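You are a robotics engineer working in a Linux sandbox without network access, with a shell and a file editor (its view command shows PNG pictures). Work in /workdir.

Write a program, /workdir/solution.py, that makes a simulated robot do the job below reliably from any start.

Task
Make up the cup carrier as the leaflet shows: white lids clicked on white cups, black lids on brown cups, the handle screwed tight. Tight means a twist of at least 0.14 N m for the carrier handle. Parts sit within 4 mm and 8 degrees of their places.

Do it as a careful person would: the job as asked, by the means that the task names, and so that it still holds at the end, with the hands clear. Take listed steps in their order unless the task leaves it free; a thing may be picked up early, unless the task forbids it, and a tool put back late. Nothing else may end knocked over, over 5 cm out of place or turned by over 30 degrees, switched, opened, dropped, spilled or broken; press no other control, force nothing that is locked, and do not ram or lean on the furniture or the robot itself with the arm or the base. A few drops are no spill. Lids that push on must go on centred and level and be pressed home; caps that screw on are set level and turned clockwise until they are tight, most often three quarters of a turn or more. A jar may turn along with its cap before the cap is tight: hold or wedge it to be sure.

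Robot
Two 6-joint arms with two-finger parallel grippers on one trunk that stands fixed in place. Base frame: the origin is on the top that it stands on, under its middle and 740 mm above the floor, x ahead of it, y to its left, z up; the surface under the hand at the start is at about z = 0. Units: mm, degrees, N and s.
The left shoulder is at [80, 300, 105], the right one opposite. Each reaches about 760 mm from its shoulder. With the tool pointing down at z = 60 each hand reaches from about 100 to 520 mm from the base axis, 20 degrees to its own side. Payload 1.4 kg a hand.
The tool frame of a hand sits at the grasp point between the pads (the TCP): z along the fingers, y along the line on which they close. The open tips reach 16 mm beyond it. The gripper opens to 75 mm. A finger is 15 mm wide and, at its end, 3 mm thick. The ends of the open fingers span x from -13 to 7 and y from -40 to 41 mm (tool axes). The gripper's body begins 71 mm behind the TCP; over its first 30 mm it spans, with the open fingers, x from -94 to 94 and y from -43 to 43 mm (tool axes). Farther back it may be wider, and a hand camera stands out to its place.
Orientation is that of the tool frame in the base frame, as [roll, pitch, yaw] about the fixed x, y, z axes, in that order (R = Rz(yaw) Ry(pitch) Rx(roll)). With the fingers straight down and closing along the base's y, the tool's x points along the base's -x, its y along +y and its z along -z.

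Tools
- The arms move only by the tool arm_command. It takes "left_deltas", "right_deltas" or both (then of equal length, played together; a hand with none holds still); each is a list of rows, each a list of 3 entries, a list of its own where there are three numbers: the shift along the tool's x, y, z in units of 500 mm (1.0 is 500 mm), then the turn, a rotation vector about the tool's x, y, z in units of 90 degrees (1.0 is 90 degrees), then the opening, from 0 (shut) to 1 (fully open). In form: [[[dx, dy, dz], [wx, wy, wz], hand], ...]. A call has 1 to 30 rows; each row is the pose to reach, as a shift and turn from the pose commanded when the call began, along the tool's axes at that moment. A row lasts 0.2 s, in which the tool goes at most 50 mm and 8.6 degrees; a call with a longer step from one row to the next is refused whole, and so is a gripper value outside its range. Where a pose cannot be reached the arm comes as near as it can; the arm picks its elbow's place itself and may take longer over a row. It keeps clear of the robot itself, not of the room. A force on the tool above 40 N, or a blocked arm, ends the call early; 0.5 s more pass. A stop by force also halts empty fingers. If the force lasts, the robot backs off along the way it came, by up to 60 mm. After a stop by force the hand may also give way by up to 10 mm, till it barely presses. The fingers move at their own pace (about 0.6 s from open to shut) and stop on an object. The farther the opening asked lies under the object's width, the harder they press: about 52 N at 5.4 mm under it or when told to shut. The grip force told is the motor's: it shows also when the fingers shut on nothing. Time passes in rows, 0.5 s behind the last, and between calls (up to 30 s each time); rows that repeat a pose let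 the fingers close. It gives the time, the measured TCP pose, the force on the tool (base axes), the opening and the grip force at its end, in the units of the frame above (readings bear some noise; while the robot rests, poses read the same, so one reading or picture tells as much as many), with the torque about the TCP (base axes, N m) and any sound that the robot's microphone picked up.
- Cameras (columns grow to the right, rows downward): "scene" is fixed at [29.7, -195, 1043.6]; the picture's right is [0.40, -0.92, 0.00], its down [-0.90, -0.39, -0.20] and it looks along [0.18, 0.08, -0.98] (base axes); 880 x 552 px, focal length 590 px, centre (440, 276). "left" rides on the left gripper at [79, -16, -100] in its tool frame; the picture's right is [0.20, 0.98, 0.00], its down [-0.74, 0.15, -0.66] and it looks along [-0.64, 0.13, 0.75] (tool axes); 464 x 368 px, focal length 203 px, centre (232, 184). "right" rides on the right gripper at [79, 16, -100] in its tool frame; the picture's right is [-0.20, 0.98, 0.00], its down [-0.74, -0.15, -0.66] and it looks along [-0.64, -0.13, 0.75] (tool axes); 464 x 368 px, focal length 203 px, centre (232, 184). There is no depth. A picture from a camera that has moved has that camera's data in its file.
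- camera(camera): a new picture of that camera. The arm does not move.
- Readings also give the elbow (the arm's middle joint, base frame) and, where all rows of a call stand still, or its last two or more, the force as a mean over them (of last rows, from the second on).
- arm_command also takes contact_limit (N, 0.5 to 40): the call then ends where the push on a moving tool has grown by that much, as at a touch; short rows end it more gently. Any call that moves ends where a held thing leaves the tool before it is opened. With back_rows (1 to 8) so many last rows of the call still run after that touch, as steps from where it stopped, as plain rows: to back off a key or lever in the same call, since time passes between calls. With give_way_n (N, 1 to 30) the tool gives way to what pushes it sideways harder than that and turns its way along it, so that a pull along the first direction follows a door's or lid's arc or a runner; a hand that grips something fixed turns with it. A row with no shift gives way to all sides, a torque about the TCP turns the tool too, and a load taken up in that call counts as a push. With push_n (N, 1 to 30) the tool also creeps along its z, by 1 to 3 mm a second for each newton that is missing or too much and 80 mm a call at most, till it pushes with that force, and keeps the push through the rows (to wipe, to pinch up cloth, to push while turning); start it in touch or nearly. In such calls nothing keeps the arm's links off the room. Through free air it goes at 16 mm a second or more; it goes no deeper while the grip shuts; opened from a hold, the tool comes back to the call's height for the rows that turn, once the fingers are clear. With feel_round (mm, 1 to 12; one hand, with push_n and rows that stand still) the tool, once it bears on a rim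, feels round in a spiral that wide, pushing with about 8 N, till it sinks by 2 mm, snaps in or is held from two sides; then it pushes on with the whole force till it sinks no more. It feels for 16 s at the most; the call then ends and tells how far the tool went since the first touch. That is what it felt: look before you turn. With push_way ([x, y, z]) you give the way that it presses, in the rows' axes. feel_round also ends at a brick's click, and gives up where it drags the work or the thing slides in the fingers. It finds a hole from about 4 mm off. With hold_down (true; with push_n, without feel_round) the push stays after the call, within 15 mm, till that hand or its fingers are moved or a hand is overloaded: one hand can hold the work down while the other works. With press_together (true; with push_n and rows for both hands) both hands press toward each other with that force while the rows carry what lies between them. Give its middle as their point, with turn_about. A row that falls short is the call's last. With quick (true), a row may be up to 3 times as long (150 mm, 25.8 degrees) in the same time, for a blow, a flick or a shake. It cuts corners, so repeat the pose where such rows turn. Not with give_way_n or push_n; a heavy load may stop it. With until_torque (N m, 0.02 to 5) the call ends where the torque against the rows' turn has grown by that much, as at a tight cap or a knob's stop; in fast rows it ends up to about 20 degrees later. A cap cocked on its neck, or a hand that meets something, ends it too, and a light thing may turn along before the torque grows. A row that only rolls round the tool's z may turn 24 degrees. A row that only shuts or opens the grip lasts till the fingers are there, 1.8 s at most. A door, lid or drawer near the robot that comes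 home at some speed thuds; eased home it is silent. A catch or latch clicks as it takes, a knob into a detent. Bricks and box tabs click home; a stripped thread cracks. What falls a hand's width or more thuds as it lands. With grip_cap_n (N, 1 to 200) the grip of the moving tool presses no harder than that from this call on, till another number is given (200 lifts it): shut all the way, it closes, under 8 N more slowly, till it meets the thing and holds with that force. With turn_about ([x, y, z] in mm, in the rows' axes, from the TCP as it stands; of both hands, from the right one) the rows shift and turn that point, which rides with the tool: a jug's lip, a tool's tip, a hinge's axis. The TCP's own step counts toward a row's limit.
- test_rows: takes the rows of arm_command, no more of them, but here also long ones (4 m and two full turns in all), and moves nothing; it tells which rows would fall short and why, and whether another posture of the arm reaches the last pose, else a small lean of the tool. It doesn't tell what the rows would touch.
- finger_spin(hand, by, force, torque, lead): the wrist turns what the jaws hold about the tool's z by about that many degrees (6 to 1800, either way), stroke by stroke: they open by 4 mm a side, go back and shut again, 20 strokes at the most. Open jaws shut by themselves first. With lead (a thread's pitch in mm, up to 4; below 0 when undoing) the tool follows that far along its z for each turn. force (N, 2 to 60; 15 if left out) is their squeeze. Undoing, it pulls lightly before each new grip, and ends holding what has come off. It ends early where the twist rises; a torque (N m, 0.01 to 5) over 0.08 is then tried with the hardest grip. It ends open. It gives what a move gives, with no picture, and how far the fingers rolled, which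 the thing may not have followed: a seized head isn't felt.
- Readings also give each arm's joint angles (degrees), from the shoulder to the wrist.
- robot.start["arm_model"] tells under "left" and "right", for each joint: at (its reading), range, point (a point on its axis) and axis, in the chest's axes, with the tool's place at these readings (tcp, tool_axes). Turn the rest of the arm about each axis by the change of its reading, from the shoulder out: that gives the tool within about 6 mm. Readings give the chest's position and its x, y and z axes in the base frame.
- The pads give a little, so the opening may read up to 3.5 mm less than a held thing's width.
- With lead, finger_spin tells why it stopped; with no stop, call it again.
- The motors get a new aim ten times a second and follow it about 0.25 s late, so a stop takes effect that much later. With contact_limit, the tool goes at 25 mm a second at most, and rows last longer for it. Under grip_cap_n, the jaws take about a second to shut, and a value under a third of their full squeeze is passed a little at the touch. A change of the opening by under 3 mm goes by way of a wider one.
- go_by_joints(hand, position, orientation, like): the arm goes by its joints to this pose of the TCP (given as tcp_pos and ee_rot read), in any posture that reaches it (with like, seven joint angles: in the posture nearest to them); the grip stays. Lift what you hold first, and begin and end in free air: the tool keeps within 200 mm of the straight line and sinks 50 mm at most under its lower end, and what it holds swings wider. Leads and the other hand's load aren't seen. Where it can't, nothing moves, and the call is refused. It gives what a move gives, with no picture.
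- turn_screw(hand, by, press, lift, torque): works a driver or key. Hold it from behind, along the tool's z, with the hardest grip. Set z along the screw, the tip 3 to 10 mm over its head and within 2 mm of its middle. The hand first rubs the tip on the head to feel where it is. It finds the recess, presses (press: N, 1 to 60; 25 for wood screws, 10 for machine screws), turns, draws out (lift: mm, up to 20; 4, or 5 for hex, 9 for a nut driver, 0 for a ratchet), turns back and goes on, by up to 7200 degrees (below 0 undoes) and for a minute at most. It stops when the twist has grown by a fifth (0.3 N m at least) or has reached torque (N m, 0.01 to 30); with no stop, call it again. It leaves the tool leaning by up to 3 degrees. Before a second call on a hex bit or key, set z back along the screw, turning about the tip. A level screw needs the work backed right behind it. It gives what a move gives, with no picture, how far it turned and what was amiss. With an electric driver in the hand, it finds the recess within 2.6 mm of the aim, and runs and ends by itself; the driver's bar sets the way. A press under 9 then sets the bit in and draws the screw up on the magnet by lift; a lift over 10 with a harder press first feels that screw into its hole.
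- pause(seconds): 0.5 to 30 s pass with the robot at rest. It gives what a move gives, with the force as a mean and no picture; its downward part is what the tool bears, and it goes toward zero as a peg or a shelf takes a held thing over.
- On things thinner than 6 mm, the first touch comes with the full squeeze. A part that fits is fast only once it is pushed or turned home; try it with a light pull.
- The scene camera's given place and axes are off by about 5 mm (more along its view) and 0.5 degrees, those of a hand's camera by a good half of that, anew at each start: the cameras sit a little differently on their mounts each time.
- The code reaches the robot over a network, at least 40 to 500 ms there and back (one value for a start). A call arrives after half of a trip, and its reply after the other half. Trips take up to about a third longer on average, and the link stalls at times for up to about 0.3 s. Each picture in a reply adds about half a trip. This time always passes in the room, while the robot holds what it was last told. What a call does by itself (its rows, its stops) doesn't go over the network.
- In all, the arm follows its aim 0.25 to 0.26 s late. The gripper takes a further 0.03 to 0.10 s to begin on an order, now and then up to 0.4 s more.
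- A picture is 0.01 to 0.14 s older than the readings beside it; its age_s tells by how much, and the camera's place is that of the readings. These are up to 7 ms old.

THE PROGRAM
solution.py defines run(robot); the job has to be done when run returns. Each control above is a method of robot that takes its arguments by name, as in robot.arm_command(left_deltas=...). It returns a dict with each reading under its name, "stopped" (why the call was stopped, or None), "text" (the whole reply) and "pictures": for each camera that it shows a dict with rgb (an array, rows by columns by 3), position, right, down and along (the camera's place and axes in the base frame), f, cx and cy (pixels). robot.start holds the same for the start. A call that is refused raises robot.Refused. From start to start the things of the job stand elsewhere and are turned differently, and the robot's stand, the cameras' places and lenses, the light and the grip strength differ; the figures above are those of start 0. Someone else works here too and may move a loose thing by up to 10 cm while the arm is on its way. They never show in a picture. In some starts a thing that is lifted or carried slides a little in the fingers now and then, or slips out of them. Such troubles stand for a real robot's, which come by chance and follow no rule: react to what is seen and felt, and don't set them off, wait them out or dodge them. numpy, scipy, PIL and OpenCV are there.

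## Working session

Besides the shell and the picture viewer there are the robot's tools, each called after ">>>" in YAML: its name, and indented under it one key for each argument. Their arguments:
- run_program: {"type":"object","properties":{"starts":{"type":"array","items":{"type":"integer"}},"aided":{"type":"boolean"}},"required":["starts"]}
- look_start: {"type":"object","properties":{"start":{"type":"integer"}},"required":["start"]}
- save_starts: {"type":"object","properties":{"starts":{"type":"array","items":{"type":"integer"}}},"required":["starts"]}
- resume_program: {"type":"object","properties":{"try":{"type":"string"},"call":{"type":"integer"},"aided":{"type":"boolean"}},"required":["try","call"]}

Start 0 reads:
t: 0.0
left_tcp_pos: [306.2, 295.8, 178.4]
left_ee_rot: [-179.4, 28.7, 180.0]
left_force: [0.2, -0.8, -0.1]
left_torque: [-0.02, 0.01, 0.01]
left_opening: 75.4
left_grasp_force: 0.1
left_joint angles: [0.7, -21.3, 0.0, 111.5, 61.1, 89.7, 0.6]
left_elbow: [-14.5, 300.2, 351.4]
right_tcp_pos: [396.6, -295.7, 124.4]
right_ee_rot: [179.7, -1.0, 180.0]
right_force: [0.1, 0.5, -0.5]
right_torque: [0.02, -0.02, -0.03]
right_opening: 74.9
right_grasp_force: 0.2
right_joint angles: [0.5, 25.5, 0.0, 73.7, 81.9, 89.7, 0.6]
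right_elbow: [191.5, -298.3, 345.5]
chest position: [-0.1, 0.1, 104.9]
chest axes: [[1.0, 0.0, 0.0], [0.0, 1.0, 0.0], [0.0, 0.0, 1.0]]
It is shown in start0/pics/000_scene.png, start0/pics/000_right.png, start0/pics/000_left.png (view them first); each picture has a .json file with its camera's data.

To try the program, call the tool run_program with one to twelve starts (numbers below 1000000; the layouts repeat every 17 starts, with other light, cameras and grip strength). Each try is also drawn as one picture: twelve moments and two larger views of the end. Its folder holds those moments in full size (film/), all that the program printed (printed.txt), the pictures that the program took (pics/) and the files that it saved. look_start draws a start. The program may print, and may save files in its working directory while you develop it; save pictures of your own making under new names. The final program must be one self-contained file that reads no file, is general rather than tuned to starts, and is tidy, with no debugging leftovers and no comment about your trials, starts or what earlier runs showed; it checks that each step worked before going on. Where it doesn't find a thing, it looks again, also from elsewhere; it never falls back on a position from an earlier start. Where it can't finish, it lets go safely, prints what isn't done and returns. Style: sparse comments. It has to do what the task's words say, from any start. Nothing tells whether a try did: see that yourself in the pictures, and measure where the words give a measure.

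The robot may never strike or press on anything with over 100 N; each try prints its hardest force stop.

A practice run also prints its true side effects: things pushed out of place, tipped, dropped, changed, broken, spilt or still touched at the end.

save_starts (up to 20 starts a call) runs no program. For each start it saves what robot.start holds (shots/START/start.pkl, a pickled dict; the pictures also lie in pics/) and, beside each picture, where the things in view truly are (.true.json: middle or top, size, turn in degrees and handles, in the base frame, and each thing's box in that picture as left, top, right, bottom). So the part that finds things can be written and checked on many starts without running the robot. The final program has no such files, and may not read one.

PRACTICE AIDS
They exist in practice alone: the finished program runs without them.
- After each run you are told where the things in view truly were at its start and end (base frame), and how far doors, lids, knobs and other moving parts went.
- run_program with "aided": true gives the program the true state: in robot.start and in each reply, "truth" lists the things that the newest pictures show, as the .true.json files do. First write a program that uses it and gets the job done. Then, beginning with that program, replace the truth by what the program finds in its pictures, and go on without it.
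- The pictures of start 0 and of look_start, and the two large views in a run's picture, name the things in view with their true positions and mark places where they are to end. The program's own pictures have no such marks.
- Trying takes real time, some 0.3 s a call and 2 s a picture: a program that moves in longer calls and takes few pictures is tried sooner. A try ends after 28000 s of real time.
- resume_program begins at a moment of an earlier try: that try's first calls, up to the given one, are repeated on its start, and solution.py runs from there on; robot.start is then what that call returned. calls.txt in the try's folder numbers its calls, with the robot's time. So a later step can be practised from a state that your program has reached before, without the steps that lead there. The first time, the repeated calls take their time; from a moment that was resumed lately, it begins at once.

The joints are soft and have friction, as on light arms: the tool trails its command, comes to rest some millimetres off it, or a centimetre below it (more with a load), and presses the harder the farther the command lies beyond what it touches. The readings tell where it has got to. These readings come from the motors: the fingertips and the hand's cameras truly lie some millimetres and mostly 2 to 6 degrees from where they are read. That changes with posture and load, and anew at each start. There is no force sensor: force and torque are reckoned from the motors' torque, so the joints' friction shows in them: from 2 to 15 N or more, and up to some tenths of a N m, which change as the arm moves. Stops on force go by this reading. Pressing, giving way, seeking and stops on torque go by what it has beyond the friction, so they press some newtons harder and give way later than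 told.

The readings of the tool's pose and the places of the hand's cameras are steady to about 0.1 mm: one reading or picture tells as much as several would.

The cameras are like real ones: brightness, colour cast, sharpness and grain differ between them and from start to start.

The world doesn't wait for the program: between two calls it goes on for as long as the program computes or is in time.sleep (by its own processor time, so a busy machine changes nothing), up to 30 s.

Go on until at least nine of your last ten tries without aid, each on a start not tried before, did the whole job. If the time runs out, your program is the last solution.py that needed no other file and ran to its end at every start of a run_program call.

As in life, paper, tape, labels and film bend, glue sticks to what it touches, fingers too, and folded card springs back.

```bash
cd /workdir; ls -laR . | head -50; cat start0/pics/*.json; nproc; free -g; python3 -c "import cv2, scipy, numpy; print(cv2.__version__, scipy.__version__, numpy.__version__)"; pip list 2>/dev/null
```

```text
.:
total 16
drwxr-xr-x  4 agent agent 4096 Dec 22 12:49 .
drwxr-xr-x 22 root  root  4096 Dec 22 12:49 ..
drwxr-xr-x  2 agent agent 4096 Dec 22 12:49 pics
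drwxr-xr-x  3 agent agent 4096 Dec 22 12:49 start0

./pics:
total 8
drwxr-xr-x 2 agent agent 4096 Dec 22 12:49 .
drwxr-xr-x 4 agent agent 4096 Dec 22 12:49 ..

./start0:
total 12
drwxr-xr-x 3 agent agent 4096 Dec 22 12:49 .
drwxr-xr-x 4 agent agent 4096 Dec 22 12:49 ..
drwxr-xr-x 2 agent agent 4096 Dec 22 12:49 pics

./start0/pics:
total 1016
drwxr-xr-x 2 agent agent   4096 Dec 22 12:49 .
drwxr-xr-x 3 agent agent   4096 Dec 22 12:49 ..
-rw-r--r-- 1 agent agent    196 Jan  1  1970 000_left.json
-rw-r--r-- 1 agent agent 204629 Jan  1  1970 000_left.png
-rw-r--r-- 1 agent agent    194 Jan  1  1970 000_right.json
-rw-r--r-- 1 agent agent 221231 Jan  1  1970 000_right.png
-rw-r--r-- 1 agent agent    191 Jan  1  1970 000_scene.json
-rw-r--r-- 1 agent agent 587530 Jan  1  1970 000_scene.png
{"position": [188.6, 280.0, 228.9], "right": [-0.1718, 0.9793, -0.1067], "down": [0.3326, 0.1596, 0.9295], "along": [0.9273, 0.1242, -0.3532], "f": 202.9, "cx": 232.0, "cy": 184.0, "age_s": 0.023}{"position": [320.1, -278.9, 225.6], "right": [0.2053, 0.9787, 0.0027], "down": [0.7493, -0.159, 0.6429], "along": [0.6296, -0.13, -0.7659], "f": 202.9, "cx": 232.0, "cy": 184.0, "age_s": 0.034}{"position": [29.7, -195.0, 1043.6], "right": [0.4014, -0.9159, 0.0], "down": [-0.8976, -0.3933, -0.1992], "along": [0.1825, 0.08, -0.98], "f": 590.1, "cx": 440.0, "cy": 276.0, "age_s": 0.04}2
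               total        used        free      shared  buff/cache   available
Mem:               3           0           3           0           0           3
Swap:              0           0           0
4.12.0 1.16.1 2.3.5
```

View /workdir/start0/pics/000_scene.png

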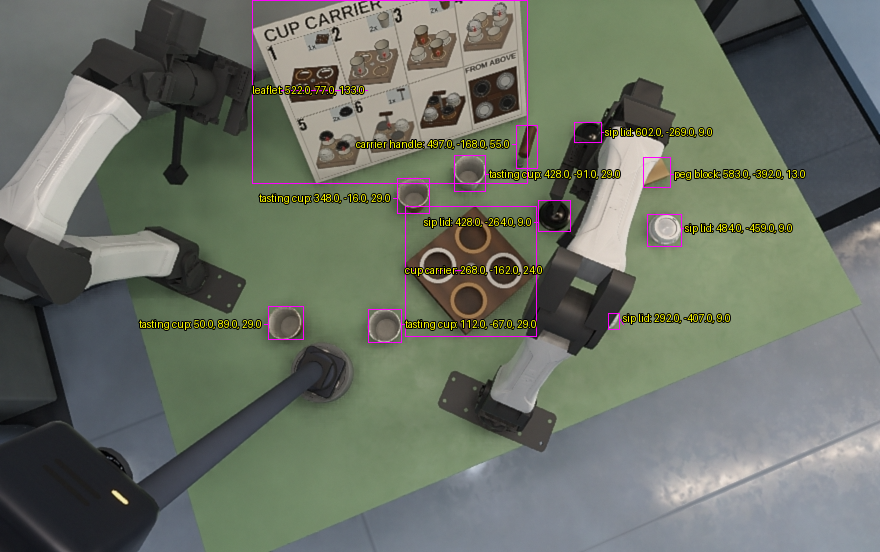

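View /workdir/start0/pics/000_right.png

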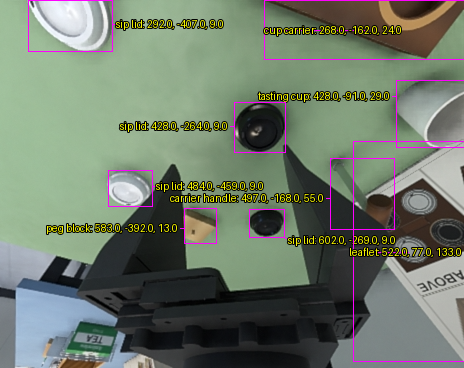

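View /workdir/start0/pics/000_left.png

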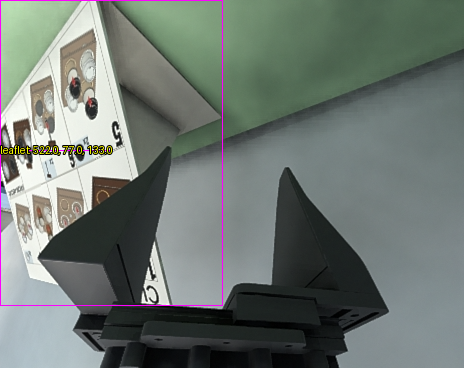

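>>> save_starts:
  starts: [0,1,2,3,4,5,6,7,8,9,10,11,12,13,14,15,16,17,18,19]

```text
shots/0: start.pkl, pics/000_scene.true.json, pics/000_right.true.json, pics/000_left.true.json
shots/1: start.pkl, pics/000_scene.true.json, pics/000_right.true.json, pics/000_left.true.json
shots/2: start.pkl, pics/000_scene.true.json, pics/000_right.true.json, pics/000_left.true.json
shots/3: start.pkl, pics/000_scene.true.json, pics/000_right.true.json, pics/000_left.true.json
shots/4: start.pkl, pics/000_scene.true.json, pics/000_right.true.json, pics/000_left.true.json
shots/5: start.pkl, pics/000_scene.true.json, pics/000_right.true.json, pics/000_left.true.json
shots/6: start.pkl, pics/000_scene.true.json, pics/000_right.true.json, pics/000_left.true.json
shots/7: start.pkl, pics/000_scene.true.json, pics/000_right.true.json, pics/000_left.true.json
shots/8: start.pkl, pics/000_scene.true.json, pics/000_right.true.json, pics/000_left.true.json
shots/9: start.pkl, pics/000_scene.true.json, pics/000_right.true.json, pics/000_left.true.json
shots/10: start.pkl, pics/000_scene.true.json, pics/000_right.true.json, pics/000_left.true.json
shots/11: start.pkl, pics/000_scene.true.json, pics/000_right.true.json, pics/000_left.true.json
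shots/12: start.pkl, pics/000_scene.true.json, pics/000_right.true.json, pics/000_left.true.json
shots/13: start.pkl, pics/000_scene.true.json, pics/000_right.true.json, pics/000_left.true.json
shots/14: start.pkl, pics/000_scene.true.json, pics/000_right.true.json, pics/000_left.true.json
shots/15: start.pkl, pics/000_scene.true.json, pics/000_right.true.json, pics/000_left.true.json
shots/16: start.pkl, pics/000_scene.true.json, pics/000_right.true.json, pics/000_left.true.json
shots/17: start.pkl, pics/000_scene.true.json, pics/000_right.true.json, pics/000_left.true.json
shots/18: start.pkl, pics/000_scene.true.json, pics/000_right.true.json, pics/000_left.true.json
shots/19: start.pkl, pics/000_scene.true.json, pics/000_right.true.json, pics/000_left.true.json
```

```bash
cd /workdir; ls shots/0/pics; cat shots/0/pics/000_scene.true.json; python3 -c "
import pickle,pprint
d=pickle.load(open('shots/0/start.pkl','rb'))
for k,v in d.items():
    if k=='pictures':
        for c,p in v.items(): print(c,{a:(b if a!='rgb' else b.shape) for a,b in p.items()})
    else: print(k); pprint.pprint(v,width=200)
"
```

```text
000_left.json
000_left.png
000_left.true.json
000_right.json
000_right.png
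000_right.true.json
000_scene.json
000_scene.png
000_scene.true.json
{"time_s": 0.0, "things": [{"name": "cup carrier", "centre": [268.0, -162.0, 24.0], "size": [164.0, 164.0, 48.0], "yaw": 64.0, "tilt": 0, "foot_top_z": [0.0, 48.0], "box": [405, 206, 536, 336]}, {"name": "tasting cup", "centre": [112.0, -67.0, 29.0], "size": [54.0, 54.0, 57.0], "yaw": -27.0, "tilt": 0, "foot_top_z": [0.0, 57.0], "box": [368, 309, 401, 342]}, {"name": "tasting cup", "centre": [50.0, 89.0, 29.0], "size": [54.0, 54.0, 57.0], "yaw": 94.0, "tilt": 0, "foot_top_z": [0.0, 57.0], "box": [268, 306, 303, 339]}, {"name": "tasting cup", "centre": [428.0, -91.0, 29.0], "size": [54.0, 54.0, 57.0], "yaw": 165.0, "tilt": 0, "foot_top_z": [0.0, 57.0], "box": [454, 155, 485, 191]}, {"name": "tasting cup", "centre": [348.0, -16.0, 29.0], "size": [54.0, 54.0, 57.0], "yaw": -47.0, "tilt": 0, "foot_top_z": [0.0, 57.0], "box": [397, 178, 429, 213]}, {"name": "sip lid", "centre": [484.0, -459.0, 9.0], "size": [61.0, 61.0, 17.0], "yaw": 70.0, "tilt": 0, "foot_top_z": [0.0, 17.0], "box": [647, 214, 681, 246]}, {"name": "sip lid", "centre": [428.0, -264.0, 9.0], "size": [61.0, 61.0, 17.0], "yaw": -9.0, "tilt": 0, "foot_top_z": [0.0, 17.0], "box": [538, 200, 570, 231]}, {"name": "sip lid", "centre": [292.0, -407.0, 9.0], "size": [61.0, 61.0, 17.0], "yaw": -21.0, "tilt": 0, "foot_top_z": [0.0, 17.0], "box": [608, 313, 619, 329]}, {"name": "sip lid", "centre": [602.0, -269.0, 9.0], "size": [61.0, 61.0, 17.0], "yaw": 57.0, "tilt": 0, "foot_top_z": [0.0, 17.0], "box": [574, 122, 601, 142]}, {"name": "carrier handle", "centre": [497.0, -168.0, 55.0], "size": [56.0, 20.0, 110.0], "yaw": 6.0, "tilt": 0, "foot_top_z": [0.0, 110.0], "box": [516, 125, 537, 168]}, {"name": "peg block", "centre": [583.0, -392.0, 13.0], "size":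 [56.0, 56.0, 26.0], "yaw": -45.0, "tilt": 0, "foot_top_z": [0.0, 26.0], "box": [643, 157, 670, 187]}, {"name": "leaflet", "centre": [522.0, 77.0, 133.0], "size": [420.0, 193.0, 265.0], "yaw": -47.0, "tilt": 0, "foot_top_z": [0.0, 265.0], "box": [252, 0, 527, 183]}]}stopped
None
text
('t: 0.0\n'
 'left_tcp_pos: [306.2, 295.8, 178.4]\n'
 'left_ee_rot: [-179.4, 28.7, 180.0]\n'
 'left_force: [0.2, -0.8, -0.1]\n'
 'left_torque: [-0.02, 0.01, 0.01]\n'
 'left_opening: 75.4\n'
 'left_grasp_force: 0.1\n'
 'left_joint angles: [0.7, -21.3, 0.0, 111.5, 61.1, 89.7, 0.6]\n'
 'left_elbow: [-14.5, 300.2, 351.4]\n'
 'right_tcp_pos: [396.6, -295.7, 124.4]\n'
 'right_ee_rot: [179.7, -1.0, 180.0]\n'
 'right_force: [0.1, 0.5, -0.5]\n'
 'right_torque: [0.02, -0.02, -0.03]\n'
 'right_opening: 74.9\n'
 'right_grasp_force: 0.2\n'
 'right_joint angles: [0.5, 25.5, 0.0, 73.7, 81.9, 89.7, 0.6]\n'
 'right_elbow: [191.5, -298.3, 345.5]\n'
 'chest position: [-0.1, 0.1, 104.9]\n'
 'chest axes: [[1.0, 0.0, 0.0], [0.0, 1.0, 0.0], [0.0, 0.0, 1.0]]')
t
0.0
left_tcp_pos
[306.2, 295.8, 178.4]
left_ee_rot
[-179.4, 28.7, 180.0]
left_force
[0.2, -0.8, -0.1]
left_torque
[-0.02, 0.01, 0.01]
left_opening
75.4
left_grasp_force
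0.1
left_joint angles
[0.7, -21.3, 0.0, 111.5, 61.1, 89.7, 0.6]
left_elbow
[-14.5, 300.2, 351.4]
right_tcp_pos
[396.6, -295.7, 124.4]
right_ee_rot
[179.7, -1.0, 180.0]
right_force
[0.1, 0.5, -0.5]
right_torque
[0.02, -0.02, -0.03]
right_opening
74.9
right_grasp_force
0.2
right_joint angles
[0.5, 25.5, 0.0, 73.7, 81.9, 89.7, 0.6]
right_elbow
[191.5, -298.3, 345.5]
chest position
[-0.1, 0.1, 104.9]
chest axes
[[1.0, 0.0, 0.0], [0.0, 1.0, 0.0], [0.0, 0.0, 1.0]]
scene {'position': array([  29.7, -195. , 1043.6]), 'right': array([ 0.4014, -0.9159,  0.    ]), 'down': array([-0.8976, -0.3933, -0.1992]), 'along': array([ 0.1825,  0.08  , -0.98  ]), 'f': 590.1, 'cx': 440.0, 'cy': 276.0, 'age_s': 0.04, 'rgb': (552, 880, 3)}
right {'position': array([ 320.1, -278.9,  225.6]), 'right': array([0.2053, 0.9787, 0.0027]), 'down': array([ 0.7493, -0.159 ,  0.6429]), 'along': array([ 0.6296, -0.13  , -0.7659]), 'f': 202.9, 'cx': 232.0, 'cy': 184.0, 'age_s': 0.034, 'rgb': (368, 464, 3)}
left {'position': array([188.6, 280. , 228.9]), 'right': array([-0.1718,  0.9793, -0.1067]), 'down': array([0.3326, 0.1596, 0.9295]), 'along': array([ 0.9273,  0.1242, -0.3532]), 'f': 202.9, 'cx': 232.0, 'cy': 184.0, 'age_s': 0.023, 'rgb': (368, 464, 3)}
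arm_model
{'left': {'at': [0.69, -21.34, 0.0, 111.51, 61.09, 89.71, 0.65],
          'axis': [[0.0, 0.0, -1.0], [0.012, 0.9999, 0.0], [0.0, 0.0, 0.0], [0.012, 0.9999, 0.0], [0.012, 0.9999, 0.0], [0.8767, -0.0106, 0.481], [-0.4809, 0.0109, 0.8767]],
          'point': [[60.0, 300.0, -40.9], [80.0, 299.7, 0.0], [80.0, 299.7, 0.0], [-16.1, 300.9, 245.9], [229.1, 297.9, 305.2], [299.3, 297.1, 259.3], [281.7, 297.2, 209.4]],
          'range': [[-148.0, 173.0], [-88.0, 118.0], [0.0, 0.0], [2.0, 175.0], [-88.0, 88.0], [2.0, 178.0], [-118.0, 118.0]],
          'slides': [False, False, False, False, False, False, False],
          'tcp': [306.1, 295.7, 73.4],
          'tool_axes': [[-0.8768, -0.0007, -0.4809], [0.0046, 0.9999, -0.0099], [0.4809, -0.0109, -0.8767]]},
 'right': {'at': [0.53, 25.46, 0.0, 73.65, 81.88, 89.67, 0.57],
           'axis': [[0.0, 0.0, 1.0], [-0.0093, 1.0, 0.0], [0.0, 0.0, 0.0], [-0.0093, 1.0, 0.0], [-0.0093, 1.0, 0.0], [-0.9998, -0.0093, 0.0173], [-0.0174, 0.0056, -0.9998]],
           'point': [[60.0, -300.0, -40.9], [80.0, -299.8, 0.0], [80.0, -299.8, 0.0], [193.5, -298.7, 238.4], [444.9, -296.4, 258.8], [483.1, -296.1, 184.2], [443.0, -296.2, 149.5]],
           'range': [[-148.0, 173.0], [-88.0, 118.0], [0.0, 0.0], [2.0, 175.0], [-88.0, 88.0], [2.0, 178.0], [-118.0, 118.0]],
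           'slides': [False, False, False, False, False, False, False],
           'tcp': [396.7, -295.5, 19.3],
           'tool_axes': [[-0.9999, 0.0006, 0.0174], [0.0007, 1.0, 0.0056], [-0.0174, 0.0056, -0.9998]]}}
```

```bash
cd /workdir; python3 -c "
import json,pickle
for s in range(20):
    d=pickle.load(open(f'shots/{s}/start.pkl','rb'))
    print('---',s,d['left_tcp_pos'],d['left_ee_rot'],d['right_tcp_pos'],d['right_ee_rot'],d['pictures']['scene']['position'],d['pictures']['scene']['f'],d['pictures']['right']['f'],d['chest position'])
    seen=set()
    for c in ['scene','left','right']:
      for t in json.load(open(f'shots/{s}/pics/000_{c}.true.json'))['things']:
        k=(t['name'],tuple(t['centre']))
        if k in seen: continue
        seen.add(k)
        print('  ',c[0],t['name'],[int(x) for x in t['centre']],[int(x) for x in t['size']],int(t['yaw']),t['tilt'] or '', {k:v for k,v in t.items() if k not in ('name','centre','size','yaw','tilt','foot_top_z','box')} or '')
" | cut -c1-200 | head -130
mkdir -p tmp; python3 -c "
from PIL import Image
for k in range(3):
    W=Image.new('RGB',(880*2,552*3))
    for i in range(6):
        s=k*6+i
        W.paste(Image.open(f'shots/{s}/pics/000_scene.png'),((i%2)*880,(i//2)*552))
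    W.save(f'tmp/m{k}.png')
"
```

```text
--- 0 [306.2, 295.8, 178.4] [-179.4, 28.7, 180.0] [396.6, -295.7, 124.4] [179.7, -1.0, 180.0] [  29.7 -195.  1043.6] 590.1 202.9 [-0.1, 0.1, 104.9]
   s cup carrier [268, -162, 24] [164, 164, 48] 64  
   s tasting cup [112, -67, 29] [54, 54, 57] -27  
   s tasting cup [50, 89, 29] [54, 54, 57] 94  
   s tasting cup [428, -91, 29] [54, 54, 57] 165  
   s tasting cup [348, -16, 29] [54, 54, 57] -47  
   s sip lid [484, -459, 9] [61, 61, 17] 70  
   s sip lid [428, -264, 9] [61, 61, 17] -9  
   s sip lid [292, -407, 9] [61, 61, 17] -21  
   s sip lid [602, -269, 9] [61, 61, 17] 57  
   s carrier handle [497, -168, 55] [56, 20, 110] 6  
   s peg block [583, -392, 13] [56, 56, 26] -45  
   s leaflet [522, 77, 133] [420, 193, 265] -47  
--- 1 [305.7, 295.9, 178.0] [-179.3, 28.6, -179.8] [397.4, -295.6, 124.2] [179.6, -0.9, -180.0] [ -99.6 -551.5 1409.8] 758.3 202.9 [0.1, -0.1, 105.1]
   s cup carrier [320, -214, 24] [164, 164, 48] -44  
   s tasting cup [208, -118, 29] [54, 54, 57] 101  
   s tasting cup [132, 70, 29] [54, 54, 57] -86  
   s tasting cup [292, -34, 29] [54, 54, 57] -131  
   s tasting cup [206, 16, 29] [54, 54, 57] 20  
   s sip lid [491, -235, 9] [61, 61, 17] 138  
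   s sip lid [260, -377, 9] [61, 61, 17] -177  
   s sip lid [477, -427, 9] [61, 61, 17] 94  
   s sip lid [643, -290, 9] [61, 61, 17] -108  
   s carrier handle [579, -452, 55] [56, 20, 110] 54  
   s peg block [556, -504, 13] [56, 56, 26] -66  
   s leaflet [464, 41, 133] [420, 193, 265] -45  
--- 2 [305.6, 296.2, 177.9] [-179.4, 28.5, -179.8] [397.9, -295.7, 124.3] [179.7, -0.7, 179.8] [-168.4 -373.6 1354.9] 758.3 202.9 [0.1, 0.1, 105.1]
   s cup carrier [251, -155, 24] [164, 164, 48] -116  
   s tasting cup [81, -80, 29] [54, 54, 57] -150  
   s tasting cup [353, 46, 29] [54, 54, 57] 31  
   s tasting cup [50, 104, 29] [54, 54, 57] 134  
   s tasting cup [144, -23, 29] [54, 54, 57] -28  
   s sip lid [519, -158, 9] [61, 61, 17] 4  
   s sip lid [287, -347, 9] [61, 61, 17] -49  
   s sip lid [450, -444, 9] [61, 61, 17] -123  
   s sip lid [669, -137, 9] [61, 61, 17] 114  
   s carrier handle [477, -205, 55] [56, 20, 110] -116  
   s peg block [583, -392, 13] [56, 56, 26] -45  
   s leaflet [513, 111, 133] [420, 193, 265] -42  
--- 3 [305.3, 296.0, 122.0] [-179.6, 0.0, -180.0] [161.1, -540.6, 124.1] [-179.6, -0.3, 180.0] [ 170.7 -655.8 1486.6] 758.3 202.9 [-0.2, 0.1, 104.9]
   s cup carrier [472, -232, 24] [164, 164, 48] -39  
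   s tasting cup [376, -112, 29] [54, 54, 57] -37  
   s tasting cup [274, -96, 29] [54, 54, 57] 94  
   s tasting cup [281, 49, 29] [54, 54, 57] 6  
   s tasting cup [125, -26, 29] [54, 54, 57] 159  
   s sip lid [249, -429, 9] [61, 61, 17] 146  
   s sip lid [680, -574, 9] [61, 61, 17] -43  
   s sip lid [599, -370, 9] [61, 61, 17] 100  
   s sip lid [266, -285, 9] [61, 61, 17] 107  
   s carrier handle [641, -339, 55] [56, 20, 110] -145  
   s leaflet [562, 16, 133] [420, 193, 265] -43  
--- 4 [303.9, 295.7, 128.3] [-179.5, -0.4, 180.0] [396.8, -296.0, 124.1] [179.7, -1.1, -180.0] [ 126.  -594.5 1465.6] 758.3 202.9 [-0.1, -0.1, 105.1]
   s cup carrier [340, -162, 24] [164, 164, 48] -144  
   s tasting cup [228, -320, 29] [54, 54, 57] 11  
   s tasting cup [294, 67, 29] [54, 54, 57] -9  
   s tasting cup [210, 117, 29] [54, 54, 57] 95  
   s tasting cup [133, -99, 29] [54, 54, 57] -81  
   s sip lid [473, -248, 9] [61, 61, 17] -162  
   s sip lid [754, -467, 9] [61, 61, 17] -129  
   s sip lid [525, -396, 9] [61, 61, 17] 168  
   s sip lid [281, -396, 9] [61, 61, 17] 154  
   s carrier handle [696, -303, 55] [56, 20, 110] -58  
   s peg block [662, -327, 13] [56, 56, 26] -37  
   s leaflet [523, 57, 133] [420, 193, 265] -45  
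--- 5 [304.2, 295.9, 133.0] [-179.5, -0.4, -180.0] [397.6, -296.2, 124.5] [179.5, -0.8, -179.0] [ 407.3 -570.1 1128.8] 530.2 202.9 [-0.0, -0.0, 104.9]
   s cup carrier [299, -285, 24] [164, 164, 48] 55  
   s tasting cup [313, -71, 29] [54, 54, 57] 162  
   s tasting cup [305, 171, 29] [54, 54, 57] -104  
   s tasting cup [456, -182, 29] [54, 54, 57] -97  
   s tasting cup [225, -123, 29] [54, 54, 57] 24  
   s sip lid [603, -264, 9] [61, 61, 17] -73  
   s sip lid [421, -421, 9] [61, 61, 17] -158  
   s sip lid [528, -368, 9] [61, 61, 17] -43  
   s sip lid [638, -534, 9] [61, 61, 17] -18  
   s carrier handle [603, -328, 55] [56, 20, 110] -32  
   s peg block [619, -428, 13] [56, 56, 26] -45  
   s leaflet [599, 9, 133] [420, 193, 265] -38  
--- 6 [303.2, 295.9, 142.7] [-179.6, -0.6, 180.0] [396.3, -295.3, 124.0] [179.4, -1.1, -179.8] [  415.3 -1711.8  1136.8] 758.3 202.9 [0.1, 0.1, 105.0]
   s cup carrier [283, -290, 24] [164, 164, 48] 79  
   s tasting cup [351, -100, 29] [54, 54, 57] -27  
   s tasting cup [235, -12, 29] [54, 54, 57] -173  
   s tasting cup [221, -126, 29] [54, 54, 57] -40  
   s tasting cup [127, 35, 29] [54, 54, 57] 170  
   s sip lid [436, -155, 9] [61, 61, 17] 172  
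   s sip lid [491, -243, 9] [61, 61, 17] 62  
   s sip lid [548, -501, 9] [61, 61, 17] 44  
   s sip lid [443, -416, 9] [61, 61, 17] 141  
   s carrier handle [579, -567, 9] [56, 20, 110] -9 88 
   s peg block [619, -428, 13] [56, 56, 26] -45  
   s leaflet [539, 70, 133] [420, 193, 265] -51  
--- 7 [392.5, 295.5, 125.9] [-179.6, -1.3, -179.9] [303.8, -296.4, 127.8] [179.7, -0.6, 179.9] [-122.2  496.2 1378.8] 758.3 202.9 [-0.0, 0.1, 105.1]
   s cup carrier [383, 150, 24] [164, 164, 48] 86  
   s tasting cup [152, 169, 29] [54, 54, 57] 31  
   s tasting cup [530, 250, 29] [54, 54, 57] -40  
   s tasting cup [695, 264, 29] [54, 54, 57] -98  
   s tasting cup [373, 399, 29] [54, 54, 57] 163  
   s sip lid [31, 136, 9] [61, 61, 17] 133  
   s sip lid [243, 34, 9] [61, 61, 17] -170  
   s sip lid [53, -130, 9] [61, 61, 17] -177  
   s sip lid [232, -104, 9] [61, 61, 17] -54  
   s carrier handle [142, -20, 55] [56, 20, 110] 24  
   s leaflet [535, -65, 133] [420, 193, 265] -132  
   s peg block [113, -50, 13] [56, 56, 26] -119  
--- 8 [387.1, 221.2, 127.5] [-179.7, -0.4, 179.9] [160.0, -540.0, 124.5] [-179.8, -0.6, 180.0] [ 373.9 -662.9 1062.1] 595.0 202.9 [-0.1, -0.0, 105.0]
   s cup carrier [369, -173, 24] [164, 164, 48] 166  
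   s tasting cup [225, -347, 29] [54, 54, 57] 160  
   s tasting cup [141, -200, 29] [54, 54, 57] -63  
   s tasting cup [220, 16, 29] [54, 54, 57] -176  
   s tasting cup [133, -54, 29] [54, 54, 57] 47  
   s sip lid [527, -252, 9] [61, 61, 17] -30  
   s sip lid [344, -480, 9] [61, 61, 17] 89  
   s sip lid [453, -601, 9] [61, 61, 17] -43  
   s sip lid [503, -368, 9] [61, 61, 17] -70  
   s carrier handle [437, -488, 55] [56, 20, 110] 50  
   s leaflet [545, 8, 133] [420, 193, 265] -38  
   s peg block [583, -463, 13] [56, 56, 26] -45  
--- 9 [304.0, 299.5, 121.8] [-179.6, -0.4, -179.9] [396.7, -295.6, 124.3] [179.5, -1.0, 180.0] [  53.3 -237.4 1033.9] 676.1 202.9 [0.1, 0.1, 104.9]
   s cup carrier [299, -174, 24] [164, 164, 48] -152  
   s tasting cup [158, -93, 29] [54, 54, 57] 104  
   s tasting cup [306, 36, 29] [54, 54, 57] 19  
   s tasting cup [203, 131, 29] [54, 54, 57] -80  
   s tasting cup [148, 23, 29] [54, 54, 57] 115  
   s sip lid [481, -131, 9] [61, 61, 17] -28  
   s sip lid [558, -223, 9] [61, 61, 17] 128  
   s sip lid [396, -9, 9] [61, 61, 17] -122  
   s sip lid [413, -482, 9] [61, 61, 17] -28  
   s carrier handle [487, -274, 55] [56, 20, 110] -54  
   s peg block [548, -357, 13] [56, 56, 26] -45  
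   s leaflet [527, 72, 133] [420, 193, 265] -45  
--- 10 [386.7, 220.8, 122.5] [-179.6, -0.5, 179.9] [396.9, -295.6, 124.1] [179.6, -1.1, 179.9] [  614.3 -1032.    648.7] 583.6 202.9 [-0.0, 0.1, 105.0]
```

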